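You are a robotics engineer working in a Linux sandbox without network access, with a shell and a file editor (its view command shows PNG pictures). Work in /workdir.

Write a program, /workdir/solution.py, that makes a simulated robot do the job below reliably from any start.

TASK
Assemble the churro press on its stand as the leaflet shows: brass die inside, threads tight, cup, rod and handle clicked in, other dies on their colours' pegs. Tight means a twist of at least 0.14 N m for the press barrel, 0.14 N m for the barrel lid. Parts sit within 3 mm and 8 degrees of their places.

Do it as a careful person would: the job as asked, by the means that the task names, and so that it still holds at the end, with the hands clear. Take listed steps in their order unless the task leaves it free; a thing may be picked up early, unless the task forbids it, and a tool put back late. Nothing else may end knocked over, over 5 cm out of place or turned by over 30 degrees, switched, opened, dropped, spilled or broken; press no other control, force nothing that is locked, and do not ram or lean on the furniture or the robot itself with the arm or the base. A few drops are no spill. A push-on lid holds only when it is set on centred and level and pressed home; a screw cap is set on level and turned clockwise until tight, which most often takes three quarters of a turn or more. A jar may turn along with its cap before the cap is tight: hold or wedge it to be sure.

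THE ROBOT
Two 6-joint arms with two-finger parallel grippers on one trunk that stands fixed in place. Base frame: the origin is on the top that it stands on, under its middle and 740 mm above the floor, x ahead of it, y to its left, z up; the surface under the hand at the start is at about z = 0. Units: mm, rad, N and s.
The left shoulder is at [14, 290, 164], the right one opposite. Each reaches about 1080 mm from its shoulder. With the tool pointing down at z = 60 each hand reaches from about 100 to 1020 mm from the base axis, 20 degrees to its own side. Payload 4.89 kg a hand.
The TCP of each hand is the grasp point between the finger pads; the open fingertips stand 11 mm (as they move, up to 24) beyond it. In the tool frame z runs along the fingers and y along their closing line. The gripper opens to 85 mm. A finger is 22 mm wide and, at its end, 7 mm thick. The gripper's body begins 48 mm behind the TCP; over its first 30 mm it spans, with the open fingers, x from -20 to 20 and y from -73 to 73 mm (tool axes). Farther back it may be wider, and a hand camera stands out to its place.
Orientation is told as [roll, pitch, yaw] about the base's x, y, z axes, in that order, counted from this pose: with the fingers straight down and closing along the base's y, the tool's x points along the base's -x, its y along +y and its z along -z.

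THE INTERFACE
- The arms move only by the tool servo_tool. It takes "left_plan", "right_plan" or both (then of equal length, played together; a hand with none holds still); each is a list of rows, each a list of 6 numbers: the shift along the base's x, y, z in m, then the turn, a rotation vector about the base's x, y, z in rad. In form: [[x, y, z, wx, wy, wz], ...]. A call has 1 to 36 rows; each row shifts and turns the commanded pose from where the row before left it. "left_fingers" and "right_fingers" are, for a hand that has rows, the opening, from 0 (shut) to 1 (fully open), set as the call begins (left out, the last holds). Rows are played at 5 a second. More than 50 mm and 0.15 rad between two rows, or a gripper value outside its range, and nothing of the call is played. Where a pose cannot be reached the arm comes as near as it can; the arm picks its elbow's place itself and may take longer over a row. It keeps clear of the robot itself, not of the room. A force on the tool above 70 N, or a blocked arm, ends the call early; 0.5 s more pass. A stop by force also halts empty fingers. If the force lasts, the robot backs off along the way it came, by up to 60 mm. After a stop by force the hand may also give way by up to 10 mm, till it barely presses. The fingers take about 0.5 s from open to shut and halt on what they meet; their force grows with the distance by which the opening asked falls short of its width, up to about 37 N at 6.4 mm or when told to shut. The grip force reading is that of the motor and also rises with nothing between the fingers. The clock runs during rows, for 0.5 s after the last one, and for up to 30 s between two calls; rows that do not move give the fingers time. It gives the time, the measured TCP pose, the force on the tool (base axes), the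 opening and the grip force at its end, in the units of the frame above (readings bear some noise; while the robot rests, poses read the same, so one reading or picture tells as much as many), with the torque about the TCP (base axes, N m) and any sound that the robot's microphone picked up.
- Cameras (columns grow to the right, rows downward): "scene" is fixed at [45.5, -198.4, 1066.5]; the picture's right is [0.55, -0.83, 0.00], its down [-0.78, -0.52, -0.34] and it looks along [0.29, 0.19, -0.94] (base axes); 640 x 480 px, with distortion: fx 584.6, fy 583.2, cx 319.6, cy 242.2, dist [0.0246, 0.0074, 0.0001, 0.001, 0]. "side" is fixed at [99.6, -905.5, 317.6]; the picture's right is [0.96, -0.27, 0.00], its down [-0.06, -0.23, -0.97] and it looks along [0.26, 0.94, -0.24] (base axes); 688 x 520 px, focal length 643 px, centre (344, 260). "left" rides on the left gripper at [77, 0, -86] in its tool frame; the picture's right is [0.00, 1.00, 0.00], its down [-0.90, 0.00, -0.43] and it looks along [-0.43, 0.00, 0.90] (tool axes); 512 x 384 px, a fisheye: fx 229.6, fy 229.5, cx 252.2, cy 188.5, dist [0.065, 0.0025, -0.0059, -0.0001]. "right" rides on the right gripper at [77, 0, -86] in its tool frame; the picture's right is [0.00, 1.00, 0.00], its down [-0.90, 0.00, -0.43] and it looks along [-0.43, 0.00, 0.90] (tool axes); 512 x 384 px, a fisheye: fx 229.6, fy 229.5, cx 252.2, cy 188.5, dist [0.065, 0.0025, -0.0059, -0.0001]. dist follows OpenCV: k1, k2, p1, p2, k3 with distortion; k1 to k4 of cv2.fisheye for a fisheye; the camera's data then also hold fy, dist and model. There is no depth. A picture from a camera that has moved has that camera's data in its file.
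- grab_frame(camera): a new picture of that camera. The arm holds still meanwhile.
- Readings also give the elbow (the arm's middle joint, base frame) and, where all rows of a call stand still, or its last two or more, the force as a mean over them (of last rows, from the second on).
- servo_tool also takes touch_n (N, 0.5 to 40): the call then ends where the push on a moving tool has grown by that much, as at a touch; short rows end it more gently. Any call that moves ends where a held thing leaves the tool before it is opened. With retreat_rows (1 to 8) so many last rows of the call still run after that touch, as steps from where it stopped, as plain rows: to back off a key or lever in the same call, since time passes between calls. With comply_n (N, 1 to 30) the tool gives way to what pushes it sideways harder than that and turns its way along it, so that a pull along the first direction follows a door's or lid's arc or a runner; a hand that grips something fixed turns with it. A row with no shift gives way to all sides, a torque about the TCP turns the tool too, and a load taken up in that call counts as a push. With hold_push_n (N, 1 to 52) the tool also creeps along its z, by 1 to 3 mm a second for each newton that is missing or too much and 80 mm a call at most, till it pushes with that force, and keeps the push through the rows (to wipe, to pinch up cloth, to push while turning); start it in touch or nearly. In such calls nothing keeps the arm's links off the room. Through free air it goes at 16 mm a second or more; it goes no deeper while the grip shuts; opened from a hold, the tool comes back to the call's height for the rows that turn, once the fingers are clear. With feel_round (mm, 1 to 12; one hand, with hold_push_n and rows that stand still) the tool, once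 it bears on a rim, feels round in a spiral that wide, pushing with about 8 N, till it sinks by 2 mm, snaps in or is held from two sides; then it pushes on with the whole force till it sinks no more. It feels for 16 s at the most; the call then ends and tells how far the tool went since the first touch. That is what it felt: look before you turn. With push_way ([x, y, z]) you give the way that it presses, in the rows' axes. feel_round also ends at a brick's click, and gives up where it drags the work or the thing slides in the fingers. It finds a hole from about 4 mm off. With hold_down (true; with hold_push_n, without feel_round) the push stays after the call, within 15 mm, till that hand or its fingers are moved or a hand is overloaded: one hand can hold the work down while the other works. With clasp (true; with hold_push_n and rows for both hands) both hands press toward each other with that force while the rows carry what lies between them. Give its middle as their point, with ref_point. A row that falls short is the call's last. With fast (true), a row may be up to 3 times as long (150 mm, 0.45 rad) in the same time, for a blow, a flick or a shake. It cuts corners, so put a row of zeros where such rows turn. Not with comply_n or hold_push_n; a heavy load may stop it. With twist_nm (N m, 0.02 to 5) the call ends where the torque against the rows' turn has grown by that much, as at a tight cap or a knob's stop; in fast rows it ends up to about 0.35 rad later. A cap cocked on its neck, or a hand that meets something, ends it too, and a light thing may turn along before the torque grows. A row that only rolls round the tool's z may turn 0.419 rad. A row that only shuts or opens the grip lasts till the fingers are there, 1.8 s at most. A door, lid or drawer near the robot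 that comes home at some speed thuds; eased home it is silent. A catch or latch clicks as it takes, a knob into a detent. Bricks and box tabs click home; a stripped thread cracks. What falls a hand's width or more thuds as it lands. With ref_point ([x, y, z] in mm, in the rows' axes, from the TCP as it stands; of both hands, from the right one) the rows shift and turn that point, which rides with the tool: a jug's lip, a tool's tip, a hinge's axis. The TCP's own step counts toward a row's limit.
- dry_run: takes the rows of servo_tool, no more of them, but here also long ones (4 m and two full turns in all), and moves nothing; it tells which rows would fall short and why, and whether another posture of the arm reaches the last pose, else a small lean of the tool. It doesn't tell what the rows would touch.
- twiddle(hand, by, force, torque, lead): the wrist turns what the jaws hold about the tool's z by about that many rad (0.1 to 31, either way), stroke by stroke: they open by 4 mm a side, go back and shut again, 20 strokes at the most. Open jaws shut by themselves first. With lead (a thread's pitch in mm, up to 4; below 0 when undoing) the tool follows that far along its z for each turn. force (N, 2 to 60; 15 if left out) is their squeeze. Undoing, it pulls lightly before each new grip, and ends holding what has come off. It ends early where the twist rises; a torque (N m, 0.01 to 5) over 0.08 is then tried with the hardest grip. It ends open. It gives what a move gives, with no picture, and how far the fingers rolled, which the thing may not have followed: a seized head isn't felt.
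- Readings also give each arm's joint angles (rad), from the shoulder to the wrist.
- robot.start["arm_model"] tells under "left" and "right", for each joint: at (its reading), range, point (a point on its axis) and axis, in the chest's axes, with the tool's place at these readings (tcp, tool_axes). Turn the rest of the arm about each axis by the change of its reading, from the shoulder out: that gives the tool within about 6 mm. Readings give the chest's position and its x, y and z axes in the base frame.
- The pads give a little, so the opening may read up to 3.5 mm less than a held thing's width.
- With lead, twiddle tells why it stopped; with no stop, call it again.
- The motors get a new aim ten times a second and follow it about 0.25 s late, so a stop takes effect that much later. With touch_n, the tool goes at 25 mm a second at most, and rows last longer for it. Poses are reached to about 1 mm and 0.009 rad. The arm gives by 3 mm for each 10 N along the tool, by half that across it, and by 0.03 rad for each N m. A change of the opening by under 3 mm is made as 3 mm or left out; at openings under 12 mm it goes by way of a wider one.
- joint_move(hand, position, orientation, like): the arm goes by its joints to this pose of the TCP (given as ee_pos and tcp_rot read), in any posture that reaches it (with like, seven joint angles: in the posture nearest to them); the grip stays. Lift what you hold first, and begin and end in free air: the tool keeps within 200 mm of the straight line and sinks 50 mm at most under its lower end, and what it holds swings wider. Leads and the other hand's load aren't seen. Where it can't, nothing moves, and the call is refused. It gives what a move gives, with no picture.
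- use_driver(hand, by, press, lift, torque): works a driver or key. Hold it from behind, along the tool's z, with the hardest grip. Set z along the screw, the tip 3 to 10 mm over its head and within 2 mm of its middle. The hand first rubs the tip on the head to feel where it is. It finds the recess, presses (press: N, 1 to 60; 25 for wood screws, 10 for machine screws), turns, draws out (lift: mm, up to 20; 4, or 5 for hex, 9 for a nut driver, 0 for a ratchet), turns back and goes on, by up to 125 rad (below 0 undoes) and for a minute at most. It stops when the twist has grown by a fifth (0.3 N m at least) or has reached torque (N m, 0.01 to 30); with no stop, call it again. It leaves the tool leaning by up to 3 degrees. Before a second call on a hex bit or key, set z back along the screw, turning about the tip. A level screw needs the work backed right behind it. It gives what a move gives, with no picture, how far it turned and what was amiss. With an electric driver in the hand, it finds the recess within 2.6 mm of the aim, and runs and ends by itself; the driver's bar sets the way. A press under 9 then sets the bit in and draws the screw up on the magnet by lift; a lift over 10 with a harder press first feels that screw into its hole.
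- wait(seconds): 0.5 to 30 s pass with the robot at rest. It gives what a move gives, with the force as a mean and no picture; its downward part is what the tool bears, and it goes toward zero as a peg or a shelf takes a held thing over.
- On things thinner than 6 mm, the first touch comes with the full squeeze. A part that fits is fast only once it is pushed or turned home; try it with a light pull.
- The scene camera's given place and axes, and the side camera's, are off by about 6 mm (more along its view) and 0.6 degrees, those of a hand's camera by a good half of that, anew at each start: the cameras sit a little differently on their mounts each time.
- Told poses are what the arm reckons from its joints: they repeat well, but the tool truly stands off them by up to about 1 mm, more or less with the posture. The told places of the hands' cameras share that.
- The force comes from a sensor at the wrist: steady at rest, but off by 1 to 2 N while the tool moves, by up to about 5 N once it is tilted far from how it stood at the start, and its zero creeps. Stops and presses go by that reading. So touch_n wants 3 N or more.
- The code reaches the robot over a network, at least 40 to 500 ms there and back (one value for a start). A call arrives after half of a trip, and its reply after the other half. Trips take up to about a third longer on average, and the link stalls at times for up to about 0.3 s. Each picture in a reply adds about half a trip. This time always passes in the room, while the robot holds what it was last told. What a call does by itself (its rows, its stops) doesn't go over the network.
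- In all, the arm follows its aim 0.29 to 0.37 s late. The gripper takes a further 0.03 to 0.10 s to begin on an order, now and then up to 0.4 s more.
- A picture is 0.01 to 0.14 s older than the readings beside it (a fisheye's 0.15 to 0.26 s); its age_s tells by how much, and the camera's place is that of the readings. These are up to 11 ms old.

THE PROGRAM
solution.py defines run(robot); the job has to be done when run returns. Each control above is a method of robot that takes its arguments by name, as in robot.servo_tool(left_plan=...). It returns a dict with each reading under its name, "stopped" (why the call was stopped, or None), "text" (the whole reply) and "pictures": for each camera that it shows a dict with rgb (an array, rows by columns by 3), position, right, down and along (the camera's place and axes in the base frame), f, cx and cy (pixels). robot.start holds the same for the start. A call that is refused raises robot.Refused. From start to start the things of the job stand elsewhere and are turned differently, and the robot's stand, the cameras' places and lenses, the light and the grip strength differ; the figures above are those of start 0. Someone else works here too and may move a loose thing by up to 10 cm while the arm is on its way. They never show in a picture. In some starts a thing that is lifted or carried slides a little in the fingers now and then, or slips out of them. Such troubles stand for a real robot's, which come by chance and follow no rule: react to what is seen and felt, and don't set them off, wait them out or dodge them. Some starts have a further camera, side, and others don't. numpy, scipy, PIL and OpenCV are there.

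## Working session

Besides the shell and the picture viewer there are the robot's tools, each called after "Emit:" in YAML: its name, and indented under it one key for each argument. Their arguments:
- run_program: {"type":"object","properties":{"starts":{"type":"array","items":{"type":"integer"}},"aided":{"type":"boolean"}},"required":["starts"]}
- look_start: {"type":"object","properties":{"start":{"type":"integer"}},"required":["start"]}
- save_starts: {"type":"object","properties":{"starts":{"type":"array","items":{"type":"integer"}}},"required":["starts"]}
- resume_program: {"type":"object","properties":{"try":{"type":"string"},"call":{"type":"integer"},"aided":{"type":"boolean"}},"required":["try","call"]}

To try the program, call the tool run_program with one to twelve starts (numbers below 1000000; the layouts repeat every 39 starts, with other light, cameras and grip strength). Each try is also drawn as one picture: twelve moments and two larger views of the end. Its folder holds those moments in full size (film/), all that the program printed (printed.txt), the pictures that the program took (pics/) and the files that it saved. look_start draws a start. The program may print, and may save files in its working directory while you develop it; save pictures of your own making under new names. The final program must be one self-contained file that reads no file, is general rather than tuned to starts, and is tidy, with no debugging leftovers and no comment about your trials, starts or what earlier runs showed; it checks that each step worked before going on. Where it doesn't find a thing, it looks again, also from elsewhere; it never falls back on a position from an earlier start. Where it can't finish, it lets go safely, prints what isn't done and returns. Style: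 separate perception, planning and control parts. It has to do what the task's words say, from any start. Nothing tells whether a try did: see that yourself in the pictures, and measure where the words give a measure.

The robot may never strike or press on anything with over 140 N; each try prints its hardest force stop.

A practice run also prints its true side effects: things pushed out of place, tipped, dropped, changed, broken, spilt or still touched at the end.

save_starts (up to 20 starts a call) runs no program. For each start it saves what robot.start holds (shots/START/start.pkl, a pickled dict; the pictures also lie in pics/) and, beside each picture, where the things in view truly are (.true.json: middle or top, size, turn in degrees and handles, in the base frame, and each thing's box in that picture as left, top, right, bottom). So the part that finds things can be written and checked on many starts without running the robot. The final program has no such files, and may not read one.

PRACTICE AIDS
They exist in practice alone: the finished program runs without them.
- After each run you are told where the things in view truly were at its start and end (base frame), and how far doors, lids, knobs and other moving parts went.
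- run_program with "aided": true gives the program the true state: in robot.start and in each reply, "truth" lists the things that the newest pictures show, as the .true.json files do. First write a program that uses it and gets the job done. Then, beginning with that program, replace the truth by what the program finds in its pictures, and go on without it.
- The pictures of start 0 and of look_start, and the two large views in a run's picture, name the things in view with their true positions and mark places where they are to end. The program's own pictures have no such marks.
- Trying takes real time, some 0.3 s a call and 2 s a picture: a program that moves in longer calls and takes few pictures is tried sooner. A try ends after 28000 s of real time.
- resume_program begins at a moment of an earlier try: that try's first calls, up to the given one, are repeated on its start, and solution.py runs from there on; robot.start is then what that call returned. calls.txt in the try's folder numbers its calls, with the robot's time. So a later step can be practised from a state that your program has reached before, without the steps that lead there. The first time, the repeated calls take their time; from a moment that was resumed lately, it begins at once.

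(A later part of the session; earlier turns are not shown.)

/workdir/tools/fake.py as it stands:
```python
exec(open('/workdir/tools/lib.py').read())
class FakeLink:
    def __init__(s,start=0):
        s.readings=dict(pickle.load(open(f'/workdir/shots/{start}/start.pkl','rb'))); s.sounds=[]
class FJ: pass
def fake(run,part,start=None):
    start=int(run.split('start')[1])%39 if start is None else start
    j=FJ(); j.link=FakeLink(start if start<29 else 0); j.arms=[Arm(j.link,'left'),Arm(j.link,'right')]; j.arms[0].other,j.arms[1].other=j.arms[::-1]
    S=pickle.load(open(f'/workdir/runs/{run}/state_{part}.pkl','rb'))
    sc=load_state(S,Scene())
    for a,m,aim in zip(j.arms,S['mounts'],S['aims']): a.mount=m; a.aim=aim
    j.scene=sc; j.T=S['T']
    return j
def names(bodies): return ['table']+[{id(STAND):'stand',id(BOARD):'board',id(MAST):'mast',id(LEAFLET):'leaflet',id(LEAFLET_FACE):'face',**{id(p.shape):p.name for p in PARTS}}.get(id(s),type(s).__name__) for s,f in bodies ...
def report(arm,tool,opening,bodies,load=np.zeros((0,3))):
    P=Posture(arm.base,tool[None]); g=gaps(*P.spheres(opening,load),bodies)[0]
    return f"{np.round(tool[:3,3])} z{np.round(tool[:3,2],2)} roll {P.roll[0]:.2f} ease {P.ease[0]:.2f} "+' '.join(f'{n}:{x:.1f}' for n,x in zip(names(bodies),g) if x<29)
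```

```bash
cd /workdir; cat src/h_*.py; cat tools/xb.sh tools/tr.sh tools/x_run.py tools/x_dev.py tools/drops.py
```

```text
# ============================================================================
# The job
# ============================================================================

ATTEMPTS, PATIENCE = 12, 1200.0   # for each part; s
THREAD_PITCH, LEAST_TURN, TIGHT = 3.0, 7.0, 0.32   # mm, rad, N m
# For the parts that click in: the opening and the height on the part at which the fingertips press on it.
PRESSING = {CUP: (16, 24), ROD: (0, 135), HANDLE: (0, 22)}


class Assembler:
    """Takes each part in turn to its seat, and mends what goes wrong on the way."""

    def __init__(self, robot):
        self.link, self.scene = Link(robot), Scene()
        self.arms = [Arm(self.link, "left"), Arm(self.link, "right")]
        self.arms[0].other, self.arms[1].other = self.arms[::-1]
        self.watcher = Watcher(self.arms, self.scene)
        self.done, self.failed_grips, self.misses, self.clicks_due = set(), [], 0, 0
        self.turned = {part: 0.0 for part in PARTS}

    def holder(self):
        return next((arm for arm in self.arms if arm.held), None)

    def mount(self, part):
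        """Gets a part onto its seat and fastens it; tells whether that worked."""
        self.misses, self.clicks_due, began = 0, self.link.clicks + 1, self.link.readings["clock"]
        for _ in range(ATTEMPTS):
            try:
                if part not in self.scene.mounted:
                    self.set_on(self.holder() or self.fetch(part))
                if part not in self.done:
                    self.fasten(part)
                return True
            except Trouble as trouble:
                print(f"{part.name}: {trouble}")
                self.note_losses()
            if self.link.readings["clock"] > began + PATIENCE:
                break
        return False

    def note_losses(self):
        """Takes note of a part that has slipped out of the fingers."""
        arm = self.holder()
        if arm:
            arm.play([STILL] * 4)
            if arm.is_empty:
                self.scene.fallen[arm.held] = shifted(arm.load, Z * (20 - apply(arm.load, arm.held.shape.middle)[2]))
                self.scene.tumbled.add(arm.held)
                arm.held = None

    def unmount(self, part):
        """Takes note that a part is not on its seat after all."""
        self.scene.loose[part] = self.scene.fallen[part] = self.scene.stand @ pose(self.scene.mounted.pop(part))
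        self.scene.tumbled.add(part)
        self.done.discard(part)
        self.turned[part] = 0.0

    def fetch(self, part):
        """Picks a part up in a grasp that suits its seat, if need be after resting it elsewhere."""
        for _ in range(4):
            self.watcher.locate(part)
            goal, picks = plan_fetch(self.scene, self.arms, part)
            arm = self.pick(part, goal, picks)
            if goal.is_seat:
                return arm
            self.put_down(arm, goal)
        raise Trouble("it cannot be turned the right way up")

    def has_failed(self, tool):
        return any(is_near(tool, other, 15, 0.4) for other in self.failed_grips)

    def pick(self, part, goal, picks):
        scene, tried = self.scene, []
        for arm, grasp in sorted(picks, key=lambda pick: self.has_failed(scene.loose[part] @ pick[1].tool)):
            target = scene.loose[part] @ grasp.tool
            if len(tried) > 10 or any(other is arm and difference(target, tool)[1] < 0.3 for other, tool in tried):
                continue
            tried.append((arm, target))
            if can_carry(scene, arm, part, grasp, goal):
                self.watcher.park(arm.other)
                arm.set_opening(grasp.approach_opening)
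                if self.watcher.go(arm, backed(target, APPROACH), then=[target]):
                    break
        else:
            self.watcher.doubt(part, scene.loose[part])
            raise Trouble("there is no way to grip it")
        if not self.watcher.confirm(arm, part):
            self.failed_grips.append(target)
            raise Trouble("it has moved")
        target = scene.loose[part] @ grasp.tool
        self.grip(arm, target, grasp.width, grasp.approach_opening)
        del scene.loose[part]
        off = invert(target) @ arm.tool
        arm.held = part
        arm.grasp = Grasp(grasp.tool @ pose(off[:3, 3] * (1, 0, 1), turn(turn_vector(off[:3, :3]) * Y)), grasp.width)
        arm.move(shifted(arm.aim, Z * 30), pace=6, rest=1)
        arm.load_views, view = [], arm.photograph()
        if part is CUP:
            self.watcher.check_foot(arm, view)
        return arm

    def grip(self, arm, target, width, opening):
        """Feels the way in to target and closes the fingers there."""
        arm.settle(backed(target, 35), target[:3, 2])
        arm.tare()
        if arm.touch(target, force=5, pace=3.5):
            arm.give_way()
        if difference(arm.tool, target)[0] < 3.5:
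            arm.set_opening(0)
            if arm.spans(width):
                return
            arm.set_opening(opening)
        arm.move(backed(target, APPROACH))
        self.failed_grips.append(target)
        raise Trouble("the fingers did not close on it")

    def hover(self, arm, goal_of):
        """Brings the held part right over its goal, going by what the camera shows there."""
        part = arm.held
        for _ in range(4):
            goal = goal_of()
            for frame in plan_places(self.scene, arm, arm.grasp, goal, part)[:6]:
                tool = frame @ arm.grasp.tool
                if self.watcher.go(arm, shifted(tool, Z * goal.rise), then=[tool]):
                    break
            else:
                return None
            if goal.is_seat and part.oblong:
                arm.move(arm.aim @ pose(30 * Y), pace=12, rest=2)   # it would hide its seat
            view = arm.photograph()
            self.watcher.check_hold(arm, view)
            if goal.is_seat:
                self.watcher.check_press(arm, view)
            frame = goal_of().frame @ invert(goal.frame) @ frame
            if is_near(tool, frame @ arm.grasp.tool, 5, 0.05):
                arm.settle(shifted(frame @ arm.grasp.tool, Z * (goal.rise - HOVER / 2)), -Z)
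                return frame
        raise Trouble("it does not stay in place over its goal")

    def let_go(self, arm, width):
        arm.give_way(least=2.5)
        arm.held = None
        arm.set_opening(width + 9)
        arm.move(backed(arm.aim, 12), pace=5)
        arm.move(backed(arm.aim, APPROACH - 12), rest=2)

    def put_down(self, arm, goal=None):
        """Rests the held part on a free place."""
        part = arm.held
        for goal in itertools.chain([goal] if goal else [], resting_goals(self.scene, part, arm.aim[:3, 3], spots=5)):
            frame = self.hover(arm, lambda: goal)
            if frame is not None:
                arm.tare()
                arm.touch(shifted(frame @ arm.grasp.tool, -Z * 8))
                self.scene.loose[part] = arm.load
                if frame[2, 2] < 0.5 and part is not BARREL:
                    self.scene.tumbled.add(part)
                self.let_go(arm, arm.grasp.width)
                return
        raise Trouble("there is no place to put it down")

    def set_on(self, arm):
        """Lowers the held part onto its seat, pushes it home if it snaps in, and lets go."""
        part, scene = arm.held, self.scene
        frame = self.hover(arm, lambda: seat_goal(scene, part))
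        if frame is None:
            self.put_down(arm)
            raise Trouble("it has to be gripped in another way")
        above = arm.aim
        if not self.lower(arm, frame):
            arm.move(shifted(arm.aim, Z * (above[2, 3] - arm.aim[2, 3])), pace=6)
            self.misses += 1
            if self.misses % 2 == 0:
                self.put_down(arm)
            raise Trouble("it does not go onto its seat")
        if part in (ROD, HANDLE):
            arm.push_home(self.clicks_due, limit=40, travel=9)
        scene.mounted[part] = np.append(part.seat[:2], part.rest if part.joint == "thread" else part.seat[2])
        if part.joint in ("loose", "slide") or part.joint == "snap" and self.link.clicks >= self.clicks_due:
            self.done.add(part)
        self.let_go(arm, arm.grasp.width)
        if part.joint == "loose" and not self.watcher.is_seated([arm.photograph()], part):
            if not self.watcher.is_seated(self.watcher.close_views(part, part.shape, frame), part):
                self.unmount(part)
                raise Trouble("it does not sit on its seat")

    def lower(self, arm, frame):
        """Lowers the held part till it rests at frame, feeling for the way where it catches."""
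        part, centre = arm.held, frame @ arm.grasp.tool
        bottom = frame[2, 3] - (0 if part.joint == "slide" else 6)
        across = turn(Z * bearing(centre[:3, 1]))[:, 1::-1]

        def sink():
            arm.touch(shifted(arm.aim, Z * (bottom - arm.load[2, 3])))

        def twist(angle):
            arm.twist_about(arm.load[:3, 3], angle, 0.02, 0.15)

        searches = [partial(arm.hop, shifted(centre, across @ offset)) for offset in search_pattern(min(8 + 12 * self.misses, 32))]
        if part is CUP:
            searches[4:4] = [partial(arm.hop, centre), *(partial(twist, angle) for angle in (-0.2, 0.4, 0.55, -1.5))]
        arm.tare()
        for search in [sink, *searches]:
            height = arm.load[2, 3]
            search()
            if search is not sink and arm.load[2, 3] < height - 4:
                sink()
            if arm.load[2, 3] > min(part.caught, part.rest + 2):
                arm.nestle()
            if arm.is_empty:
                raise Trouble("it slipped out of the fingers")
            if arm.load[2, 3] < part.caught:
                return True
        return False

    def fasten(self, part):
        if part.joint == "thread":
            self.screw(part)
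        elif not self.press(part):
            self.misses += 1
            if self.misses % 2 == 0:
                self.unmount(part)
            raise Trouble("it does not click in")
        self.done.add(part)

    def secure(self):
        """Presses on the handle, and so on all the click joints below it, if one was heard to come out."""
        self.clicks_due = len(PRESSING)
        for _ in range(2):
            if HANDLE in self.done and self.link.clicks < self.clicks_due:
                self.press(HANDLE)

    def press(self, part):
        """Presses on a part with the fingertips, and tells whether the clicks that are due were heard."""
        opening, height = PRESSING[part]
        top = part.seat + Z * height
        point = apply(self.scene.stand, top)
        for arm, tool in plan_pressing(self.scene, self.arms, point, opening)[:6]:
            self.watcher.park(arm.other)
            arm.set_opening(opening)
            if self.watcher.go(arm, backed(tool, 35), then=[tool]):
                break
        else:
            raise Trouble("there is no way to press it in")
        self.watcher.check_press(arm, arm.photograph())
        tool = shifted(tool, apply(self.scene.stand, top) - point)
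        arm.settle(backed(tool, 14), -Z)
        arm.tare()
        arm.touch(backed(tool, -5))
        arm.push_home(self.clicks_due, limit=50, travel=6)
        arm.move(backed(tool, APPROACH), pace=10)
        return self.link.clicks >= self.clicks_due

    def screw(self, part):
        """Turns a part that has been set on, stroke by stroke, till it is tight."""
        scene, width = self.scene, part.bands[0][0]
        for stroke, arm, tool in plan_screwing(scene, self.arms, part):
            self.watcher.park(arm.other)
            arm.set_opening(width + 14)
            if self.watcher.go(arm, backed(tool, APPROACH), then=[tool]):
                break
        else:
            raise Trouble("there is no way to turn it")
        stand = scene.stand
        self.watcher.check_press(arm, arm.photograph())
        tool = shifted(tool, scene.stand[:3, 3] - stand[:3, 3])
        self.grip(arm, tool, width, width + 14)
        for _ in range(int(28 / stroke) + 1):
            arm.give_way(least=2, axes=(1, 1, 0))
            roll = arm.roll
            tight = arm.twist_about(arm.aim[:3, 3], -stroke, 0.14, 0.2) and arm.tighten(TIGHT)
            if tight and self.turned[part] + roll - arm.roll < LEAST_TURN:
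                arm.twist_about(arm.aim[:3, 3], roll - arm.roll, 0.14, 0.7)   # it is cocked on its thread
                tight = False
            self.turned[part] += roll - arm.roll
            if tight:
                self.let_go(arm, width)
                scene.mounted[part] = part.seat
                return
            arm.give_way(least=2)
            arm.set_opening(width + 10)
            sunk = min(THREAD_PITCH * self.turned[part] / (2 * np.pi), part.rest - part.seat[2])
            start = pose(np.append(arm.aim[:2, 3], tool[2, 3] - sunk), tool[:3, :3])
            arm.follow(line(arm.base, arm.aim, start)[1:], pace=10, rest=2)
            arm.tare()
            arm.set_opening(0)
        self.let_go(arm, width)
        self.unmount(part)
        raise Trouble("its thread does not take")

    def finish(self):
        """Leaves the hands empty and clear of the work."""
        for arm in self.arms:
            try:
                if arm.held:
                    self.put_down(arm)
                self.watcher.park(arm)
            except Trouble as trouble:
                print(trouble)


def run(robot):
    job = Assembler(robot)
    try:
        job.watcher.survey()
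        for part in PARTS[:-len(SPARE_DIES)]:
            if not job.mount(part):
                break
        job.secure()
        for part in SPARE_DIES:
            if job.holder():
                job.put_down(job.holder())
            job.mount(part)
    except Trouble as trouble:
        print(trouble)
    job.finish()
    missing = [part.name for part in PARTS if part not in job.done]
    if HANDLE in job.done and job.link.clicks < len(PRESSING):
        missing.append("a click that came undone")
    print("Not done: " + ", ".join(missing) if missing else "The churro press is assembled.")
#!/bin/bash
# builds a traced program: all of src, the dev helpers, then the arguments as lines
cd /workdir; cat src/*.py tools/x_dev.py tools/x_run.py > solution.py; for l in "$@"; do echo "$l" >> solution.py; done; python3 -m py_compile solution.py
#!/bin/bash
# compact trace
grep -v -E "confirm True|plan_fetch seat True n [1-9]|find_held plan [^S]*$|heard|twist_about False -[345]|is_seated True|grip (left|right)" /workdir/runs/$1/trace.txt | cut -c1-${2:-170}

# ---- tracing (development only)
import sys, os, traceback
T={}; SHOTS=[]; LOG=open('trace.txt','w',buffering=1); CALLS=open('rows.txt','w',buffering=1); J={}; NAME={p:k for k,p in TRUE_NAMES.items()}; NCALL=[0]
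def say(*a):
    print(f"{NCALL[0]:4d} {J['job'].link.readings['clock']:6.0f}" if 'job' in J else '',*a,file=LOG)
_print=print
def print(*a,**k):
    _print(*a,**k)
    if 'file' not in k: say('!!',*a)
def take_truth(L):
    for t in L or ():
        k=true_key(t); held=[a.held for a in J['job'].arms] if 'job' in J else []
        if k in T and 'size' in t and norm(np.subtract(t['centre'],T[k]['centre']))>4 and J.get('part') is not TRUE_NAMES.get(k,0): say('MOVED',k,T[k]['centre'],t['centre'])
        T[k]=t
_call=Link.call
def call(self,control,**a):
    NCALL[0]+=1
    r=_call(self,control,**a); take_truth(r.get('truth'))
    if control=='servo_tool':
        s='left' if 'left_plan' in a else 'right'; R=self.readings
        _print(NCALL[0],R['clock'],s[0],len(a[s+'_plan']),{k:v for k,v in a.items() if 'plan' not in k} or '',R[s+'_ee_pos'],R[s+'_tcp_rot'],'F',R[s+'_contact_force'],'T',R[s+'_wrist_torque'],'w',R[s+'_grip_width'],(r['stopped'] or '')[:90],r.get('heard') or '',r['text'][-160:].replace('\n',' ') if 'feel_round' in a else '',file=CALLS)
        if r.get('heard'): say('   heard',r['heard'])
    elif control=='dry_run' and 'fall short' in r['text']: say('   dry:',r['text'][:200].replace('\n',' '))
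    return r
Link.call=call
def photograph(self):
    r=self.link.call('grab_frame',camera=self.side); p=dict(r['pictures'][self.side]); sc=J['job'].scene
    p.update(tool=self.tool,w=self.opening,side=self.side,tag=sys._getframe(1).f_code.co_name,part=getattr(J.get('part'),'name',None),truth=dict(T),mount=self.mount,call=NCALL[0],
             held=self.held and self.held.name,grasp=self.held and self.grasp.tool,stand=sc.stand,mounted={k.name:v for k,v in sc.mounted.items()},loose={k.name:v for k,v in sc.loose.items()})
    p['rgb']=cv2.imencode('.png',p['rgb'],[cv2.IMWRITE_PNG_COMPRESSION,1])[1]
    with open('shots.pkl','ab') as f: pickle.dump(p,f)
    return View(r['pictures'][self.side],self.mount,self.tool,self.opening)
Arm.photograph=photograph
def after(owner,name,fn):
    g=owner if isinstance(owner,dict) else None
    f=g[name] if g else getattr(owner,name)
    def w(*a,**k):
        t=time.process_time(); r=f(*a,**k)
        try: s=fn(r,*a,**k)
        except Exception as e: s='trace error '+repr(e)
        if s is not None: say(name,s,f'[{time.process_time()-t:.0f}s]' if time.process_time()-t>3 else '')
        return r
    if g: g[name]=w
    else: setattr(owner,name,w)
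def terr(part,F):
    if NAME[part] not in T: return ''
    t=T[NAME[part]]; d=apply(F,part.shape.middle)-t['centre']
    s=f"d{np.round(d,1)} tilt {np.degrees(np.arccos(np.clip(F[2,2],-1,1))):.1f}/{t['tilt']}"
    if part.order: s+=f" yaw {np.degrees(wrap(bearing(F[:3,0])-np.radians(t['yaw']),2*np.pi/part.order)):.1f}"
    return s
def serr(F):
    if 'marble stand' not in T: return ''
    t=T['marble stand']; return f"d{np.round(F[:2,3]-t['centre'][:2],1)} yaw {np.degrees(wrap(bearing(F[:3,0])-np.radians(t['yaw']))):.1f}"
def seat_off(part):
    if NAME[part] not in T: return ''
    t=T[NAME[part]]; return f"true off {np.round(np.subtract(t['centre'],apply(true_pose(T['marble stand']),part.seat+part.shape.middle)),1)} tilt {t['tilt']}"
def st(a): return f"{a.side} F{np.round(a.force,1)} tw {a.twist:.2f} w {a.opening:.1f}"+(f" foot {a.load[2,3]:.1f}" if a.held else '')
G=globals()
after(Watcher,'survey',lambda r,w: serr(w.scene.stand)+f' boards {len(w.scene.boards)} fix {len(w.scene.fixtures)} | '+' | '.join(f"{short(p)} {w.scene.ratings[p]:.2f} {err(p,w.scene.loose[p],T[NAME[p]]) if NAME[p] in T else ''}" if p in w.scene.loose else short(p)+' NONE' for p in PARTS))
after(Watcher,'search',lambda r,w,shift=0: ' | '.join(f"{short(p)} {w.scene.ratings[p]:.2f} {err(p,w.scene.loose[p],T[NAME[p]]) if NAME[p] in T else ''}" for p in w.scene.loose))
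after(Watcher,'missed',lambda r,*a: [p.name for p in r] or None)
after(Watcher,'locate',lambda r,w,p: f"{p.name} {w.scene.ratings[p]:.2f} at {np.round(w.scene.loose[p][:3,3])} {terr(p,w.scene.loose[p])}")
after(Watcher,'confirm',lambda r,w,a,p: f"{r} {a.side} {terr(p,w.scene.loose[p])}")
after(G,'plan_fetch',lambda r,sc,arms,p: f"seat {r[0].is_seat} n {len(r[1])}"+(f" {r[1][0][0].side} w {r[1][0][1].width} lean {np.degrees(lean(sc.loose[p]@r[1][0][1].tool)):.0f}/{np.degrees(lean(r[0].frame@r[1][0][1].tool)):.0f} tcp {np.round(r[1][0][1].tool[:3,3],1)}" if r[1] else ''))
after(G,'find_held',lambda r,v,p,e: f"plan {terr(p,e)}"+(f" SLID {np.round(apply(invert(v.tool),apply(r,p.shape.middle))-apply(invert(v.tool),apply(e,p.shape.middle)),1)} rot {np.degrees(difference(r,e)[1]):.1f} fit {terr(p,r)}" if r is not e else ''))
after(Watcher,'check_foot',lambda r,w,a,v: terr(CUP,a.load))
after(G,'can_carry',lambda r,sc,a,*b: None if r else a.side+' False')
after(Watcher,'check_press',lambda r,w,a,v: serr(w.scene.stand))
after(Watcher,'is_seated',lambda r,w,v,p: f"{r} {seat_off(p)}")
after(Watcher,'doubt',lambda r,w,p,f: p.name)
after(Watcher,'inspect',lambda r,w,p,f: None if r else 'False '+(f'{w.scene.ratings[p]:.2f} '+terr(p,w.scene.loose[p]) if p in w.scene.loose else ''))
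after(Arm,'hop',lambda r,a,spot: f"{np.round(spot[:2,3],1)} {st(a)}")
after(Arm,'nestle',lambda r,a: f"{np.round(a.tool[:2,3],1)} {st(a)}")
after(Assembler,'hover',lambda r,j,a,g: f"{r is not None} lean {np.degrees(lean(a.tool)):.0f} {seat_off(a.held)}")
after(Assembler,'grip',lambda r,j,a,t,w,o: st(a)+f" off {np.round(a.tool[:3,3]-t[:3,3],1)}")
after(Assembler,'put_down',lambda r,*a: 'done')
after(Assembler,'screw',lambda r,j,p: seat_off(p))
after(Assembler,'press',lambda r,j,p: f'{r} {p.name} '+seat_off(p))
after(Arm,'touch',lambda r,a,*b,**k: f"{r} {st(a)}" if r or a.held else None)
after(Arm,'push_home',lambda r,a,*b,**k: f"{a.link.clicks} {st(a)}")
after(Arm,'twist_about',lambda r,a,p,ang,*b,**k: f"{r} {ang:.2f} roll {a.roll:.2f} z {a.tool[2,3]:.1f} {st(a)}")
after(Arm,'tighten',lambda r,a,*b,**k: f"{r} roll {a.roll:.2f} {st(a)}")
after(Arm,'travel',lambda r,a,goal,*b,**k: None if r else f"no route {a.side} {np.round(a.aim[:3,3])} -> {np.round(goal[:3,3])}")
_init=Assembler.__init__
def init(self,robot): _init(self,robot); J['job']=self; take_truth(robot.start.get('truth'))
Assembler.__init__=init
def dump_state(job):
    sc=job.scene; n=lambda d:{k.name:v for k,v in d.items()}
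    pickle.dump(dict(call=NCALL[0],holders=[f for _,f in sc.holders],stand=sc.stand,boards=sc.boards,leaflet=sc.fixtures[1][1] if len(sc.fixtures)>1 else None,areas=[vars(sc.clutter[0][0]),vars(sc.beyond)],loose=n(sc.loose),mounted=n(sc.mounted),tumbled=[p.name for p in sc.tumbled],done=[p.name for p in job.done],mounts=[a.mount for a in job.arms],aims=[a.aim for a in job.arms],T=T),open(f"state_{short(J['part'])}.pkl",'wb'))
_mount=Assembler.mount
def mount(self,part):
    if part in self.done and RESUME: return True
    J['part']=part; dump_state(self); say('=====',part.name,f'cpu {time.process_time():.0f}'); r=_mount(self,part)
    if part.name==os.environ.get('STOP',STOP): raise Trouble('stop for today')
    return r
Assembler.mount=mount
STOP=RESUME=None
_survey=Watcher.survey
def survey(self):
    if not RESUME: return _survey(self)
    load_state(pickle.load(open(RESUME,'rb')),self.scene,J['job'])
Watcher.survey=survey

_routes=Router.routes
def routes(self):
    t=time.process_time()
    for legs in _routes(self):
        if time.process_time()-t>0.5 or self.care<1: say('   route',sys._getframe(1).f_code.co_name,'care',self.care,f'{time.process_time()-t:.1f}s',[np.round(l[-1][:3,3]).astype(int).tolist() for l in legs])
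        yield legs
Router.routes=routes

# ---- development helpers (never part of the final program)
import pickle, time
np.set_printoptions(precision=2,suppress=True,linewidth=200)
TRUE_NAMES={'nozzle cup':CUP,'brass churro die':BRASS_DIE,'press barrel':BARREL,'piston':PISTON,'piston rod':ROD,'barrel lid':LID,'buffer ring':RING,'cross handle':HANDLE}
TRUE_NAMES.update({f'{p.colour} churro die':p for p in SPARE_DIES})
def true_key(t): return t['name']+(str(int(t['size'][2])) if 'board' in t['name'] else '')
def true_pose(t):
    c=np.array(t['centre'],float); yaw=np.radians(t['yaw'])
    R=turn(Z*yaw)
    if t['tilt']>45: R=R@turn(Y*np.radians(t['tilt']))
    return pose(c,R)@pose([0,0,-t['size'][2]/2])
def true_scene(T,scene=None):
    scene=scene or Scene(); scene.boards=[]; scene.fixtures=[(MAST,pose())]; scene.clutter=[]
    for k,t in T.items():
        if 'size' not in t: continue
        P=true_pose(t)
        if k in TRUE_NAMES: scene.loose[TRUE_NAMES[k]]=P
        elif 'board' in k: scene.boards.append(P)
        elif 'stand' in k: scene.stand=P
        elif 'leaflet' in k:
            F=P@spin(np.pi/2)@pose([-96.5,0,0]); scene.fixtures+=[(LEAFLET,F),(LEAFLET_FACE,F@LEAFLET_SLOPE)]
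        elif 'basin' in k: scene.clutter.append((Shape(Prism((145,110),10,0,115)),P))
    return scene
def short(part): return part.name.split()[0 if 'die' in part.name else -1]
def err(part,F,t):
    c=apply(F,part.shape.middle); tilt=np.degrees(np.arccos(np.clip(F[2,2],-1,1)))
    s=f"{norm((c-t['centre'])[:2]):.1f}/{c[2]-t['centre'][2]:.1f}/t{tilt-t['tilt']:.0f}"
    return s
BY={p.name:p for p in PARTS}
def load_state(S,sc,job=None):
    sc.stand,sc.boards=S['stand'],S['boards']; sc.fixtures=[(MAST,pose())]+([(LEAFLET,S['leaflet']),(LEAFLET_FACE,S['leaflet']@LEAFLET_SLOPE)] if S['leaflet'] is not None else [])
    A=[Area.__new__(Area) for _ in range(2)]
    for a,v in zip(A,S['areas']): a.__dict__.update(v)
    sc.holders=[(HOLDER,f) for f in S.get('holders',[])]
    sc.clutter,sc.beyond=[(A[0],pose())],A[1]
    sc.loose={BY[k]:v for k,v in S['loose'].items()}; sc.mounted={BY[k]:v for k,v in S['mounted'].items()}; sc.tumbled={BY[k] for k in S['tumbled']}
    if job:
        job.done={BY[k] for k in S['done']}; job.link.clicks=len(job.done&set(PRESSING)); T.update(S['T']); NCALL[0]=S['call']
        for a,m,aim in zip(job.arms,S['mounts'],S['aims']): a.mount=m; a.aim=aim
    return sc
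exec(open('/workdir/tools/fake.py').read())
NAME={p:k for k,p in TRUE_NAMES.items()}
def drop_data(run):
    S=shots(run); j=fake(run,'handle'); m={a.side:a.mount for a in j.arms}
    V=[view_of(p,m[p['side']]) for p in S]; ov=[k for k,p in enumerate(S) if p['tag']=='overview']
    first=[V[k] for k in ov[:8]]; later=[V[k] for k in ov[-8:]]
    for v in later: v.before=next((f for f in first if is_near(f.tool,v.tool,5,0.05)),None)
    close={}
    for k in range(ov[-1]+1,len(S)): close.setdefault(BY[S[k]['part']],[]).append(V[k])
    j.T=S[-1]['truth']; return j,later,close
```

```bash
cd /workdir; tools/xb.sh; ls -la solution.py; cat tools/fake.py tools/lib.py tools/t30.py; cat tools/x_drop.py; df -h . | tail -1
```

```text
-rw-r--r-- 1 agent agent 113383 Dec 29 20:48 solution.py
exec(open('/workdir/tools/lib.py').read())
class FakeLink:
    def __init__(s,start=0):
        s.readings=dict(pickle.load(open(f'/workdir/shots/{start}/start.pkl','rb'))); s.sounds=[]
class FJ: pass
def fake(run,part,start=None):
    start=int(run.split('start')[1])%39 if start is None else start
    j=FJ(); j.link=FakeLink(start if start<29 else 0); j.arms=[Arm(j.link,'left'),Arm(j.link,'right')]; j.arms[0].other,j.arms[1].other=j.arms[::-1]
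    S=pickle.load(open(f'/workdir/runs/{run}/state_{part}.pkl','rb'))
    sc=load_state(S,Scene())
    for a,m,aim in zip(j.arms,S['mounts'],S['aims']): a.mount=m; a.aim=aim
    j.scene=sc; j.T=S['T']
    return j
def names(bodies): return ['table']+[{id(STAND):'stand',id(BOARD):'board',id(MAST):'mast',id(LEAFLET):'leaflet',id(LEAFLET_FACE):'face',**{id(p.shape):p.name for p in PARTS}}.get(id(s),type(s).__name__) for s,f in bodies]
def report(arm,tool,opening,bodies,load=np.zeros((0,3))):
    P=Posture(arm.base,tool[None]); g=gaps(*P.spheres(opening,load),bodies)[0]
    return f"{np.round(tool[:3,3])} z{np.round(tool[:3,2],2)} roll {P.roll[0]:.2f} ease {P.ease[0]:.2f} "+' '.join(f'{n}:{x:.1f}' for n,x in zip(names(bodies),g) if x<29)
import sys,glob,pickle,os
sys.path.insert(0,'/workdir/tools')
for _f in sorted(glob.glob('/workdir/src/*.py')):
    exec(compile(open(_f).read(),_f,'exec'))
from mont import mont
np.set_printoptions(precision=2,suppress=True,linewidth=200)
def overlay(view,items,zoom=3,pad=12,obstacles=()):
    P=[visible_edges(view,s,f,obstacles,spacing=3)[1] for s,f in items]
    allp=np.vstack(P)
    if not len(allp): return np.zeros((50,50,3),np.uint8)
    lo=np.maximum(allp.min(0)-pad,0).astype(int); hi=(allp.max(0)+pad).astype(int)
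    im=view.rgb[lo[1]:hi[1],lo[0]:hi[0],::-1].astype(np.uint8)
    if zoom>20: zoom=zoom/max(im.shape[:2])
    im=cv2.resize(im,None,fx=zoom,fy=zoom,interpolation=cv2.INTER_CUBIC)
    for k,p in enumerate(P):
        for q in p:
            c=((q-lo+.5)*zoom-.5)*16
            cv2.circle(im,(int(c[0]),int(c[1])),14,[(255,0,255),(0,255,0),(255,255,0)][k%3],-1,cv2.LINE_AA,4)
    return im
def exact_score(views,shape,frame,obst=()):
    tot=0;n=0
    for v in views:
        pts,px,nr=visible_edges(v,shape,frame,obst,spacing=1.5)
        if not len(px): continue
        a=nr[:,::-1]*[1,-1]
        g=sum(v.sample(px+0.6*nr+k*a)-v.sample(px-0.6*nr+k*a) for k in(-1,0,1))/3
        s=np.linalg.norm(g,axis=1); tot+=np.sqrt(s).sum(); n+=len(s)
    return tot/max(n,1)
def fit_dims(views,make,dims,frame,free,spread=(1,1,1,.02,.02,1e-4),rounds=3,span=2.0,obst=()):
    for it in range(rounds):
        f0=frame
        f=Fit(views,make(**dims),lambda x: f0@pose(x[:3],turn(x[3:])),spread,[4,2,1.5] if it==0 else [1.5,1.5],obst); frame=f.pose
        for k in free:
            c=dims[k]+np.linspace(-1,1,17)*span/(it+1)
            s=[exact_score(views,make(**{**dims,k:v}),frame,obst) for v in c]
            dims[k]=round(float(c[int(np.argmax(ndimage.gaussian_filter1d(s,1,mode='nearest')))]),2)
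    print(dims,frame[:3,3],'support',round(f.support,2))
    return make(**dims),frame
exec(open('/workdir/tools/x_dev.py').read())
def shots(run):
    S=[]; f=open(f'/workdir/runs/{run}/shots.pkl','rb')
    while True:
        try: p=pickle.load(f)
        except Exception: break
        S+=p if isinstance(p,list) else [p]
    for p in S: p['rgb']=cv2.imdecode(p['rgb'],1)
    return S
def view_of(p,mount=None): return View(p,p.get('mount',np.eye(4)) if mount is None else mount,p['tool'],p['w'])
def scene_of(p,run):
    f=sorted(glob.glob(f'/workdir/runs/{run}/state_*.pkl'))[0]
    sc=load_state(pickle.load(open(f,'rb')),Scene())
    sc.stand=p['stand']; sc.loose={BY[k]:v for k,v in p['loose'].items()}; sc.mounted={BY[k]:v for k,v in p['mounted'].items()}; sc.tumbled=set()
    return sc
def crop(v,pt,mm,size=300):
    c=v.project(np.array([pt]))[0]; r=mm*v.focal[0]/norm(v.eye-pt)
    M=np.array([[size/2/r,0,size/2-c[0]*size/2/r],[0,size/2/r,size/2-c[1]*size/2/r]])
    return cv2.warpAffine(v.rgb[...,::-1].astype(np.uint8),M,(size,size),flags=cv2.INTER_CUBIC),M
def dots(im,M,px,col=(255,0,255)):
    for q in px@M[:,:2].T+M[:,2]: cv2.circle(im,(int(q[0]*16),int(q[1]*16)),12,col,-1,cv2.LINE_AA,4)
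    return im
exec(open('/workdir/tools/fake.py').read())
NAME={p:k for k,p in TRUE_NAMES.items()}
for run in sys.argv[1:]:
    S=shots(run)[:8]; j=fake(run,'cup'); m={a.side:a.mount for a in j.arms}
    V=[view_of(p,m[p['side']]) for p in S]; sc=j.scene; sc.loose={}
    t=time.process_time(); find_furnishings(V,sc); find_parts(V,sc,PARTS)
    print(run[4:],f'{time.process_time()-t:.0f}s b{len(sc.boards)} f{len(sc.fixtures)}',' | '.join((f"{short(p)} {sc.ratings[p]:.2f} "+(err(p,sc.loose[p],j.T[NAME[p]]) if NAME[p] in j.T and norm(apply(sc.loose[p],p.shape.middle)-j.T[NAME[p]]['centre'])>2.5 else '')) if p in sc.loose else short(p)+' NONE' for p in PARTS),flush=True)

# ---- practice only: lets parts fall on their way to get pictures of tumbled parts
_follow=Arm.follow
def follow(self,tools,pace,rest=0):
    if self.held and J.get('budget') is not None:
        tools=np.array(tools); P=np.vstack([self.aim[:3,3],tools[:,:3,3]]); run=np.cumsum(np.linalg.norm(np.diff(P,axis=0),axis=1))
        if run[-1]>J['budget']:
            k=int(np.searchsorted(run,J['budget'])); J['budget']=None
            _follow(self,tools[:k+1],pace,2); say('DROP',self.held.name,np.round(self.load[:3,3]))
            self.play([STILL]*5,**{self.side+'_fingers':min((self.grasp.width+5)/85,1)}); self.set_opening(0)
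            raise Trouble('let fall')
        J['budget']-=run[-1]
    _follow(self,tools,pace,rest)
Arm.follow=follow
def drop_run(robot):
    job=Assembler(robot); W=job.watcher; sc=job.scene; W.survey(); rng=np.random.default_rng(int(abs(sc.stand[0,3])*100))
    J['part']=CUP; dump_state(job); dropped=[]
    for part in (CUP,BARREL,PISTON,ROD,LID,RING,HANDLE):
        J['part']=part
        try:
            if part is BARREL or norm(apply(sc.loose[part],part.shape.middle)-T[NAME[part]]['centre'])>2.2: W.locate(part)
            goal,picks=plan_fetch(sc,job.arms,part); arm=job.pick(part,goal,picks)
            frame=plan_places(sc,arm,arm.grasp,goal,part)[0]; over=shifted(frame@arm.grasp.tool,Z*goal.rise)
            J['budget']=rng.uniform(0.05,0.95)*norm(over[:3,3]-arm.aim[:3,3]); W.go(arm,over); arm.move(shifted(arm.aim,Z*J['budget']+Z))
        except Exception as e:
            say('..',part.name,e); J['budget']=None
            if job.holder():
                arm=job.holder(); job.note_losses(); arm.move(shifted(arm.aim,Z*60)); robot.wait(seconds=4); arm.photograph(); job.link.call('grab_frame',camera='scene')
                t=T[NAME[part]]; say('LANDED',part.name,t['centre'],'yaw',t['yaw'],'tilt',t['tilt'],'moved',round(norm((sc.fallen[part][:3,3]-t['centre'])[:2])))
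                sc.loose[part]=true_pose(t); dropped.append(part)
    for part in dropped: del sc.loose[part]
    J['part']=HANDLE; dump_state(job); W.search(); found=dict(sc.loose)
    for part in dropped: sc.loose[part]=true_pose(T[NAME[part]])
    for part in dropped:
        J['part']=part; t=T[NAME[part]]; say('FINAL',part.name,t['centre'],'yaw',t['yaw'],'tilt',t['tilt'],terr(part,found[part]) if part in found else 'NONE')
        if t['centre'][2]>0: W.close_views(part,part.shape,sc.loose[part])
    job.finish()
/dev/vda        252G  3.8G   78G   5% /
```

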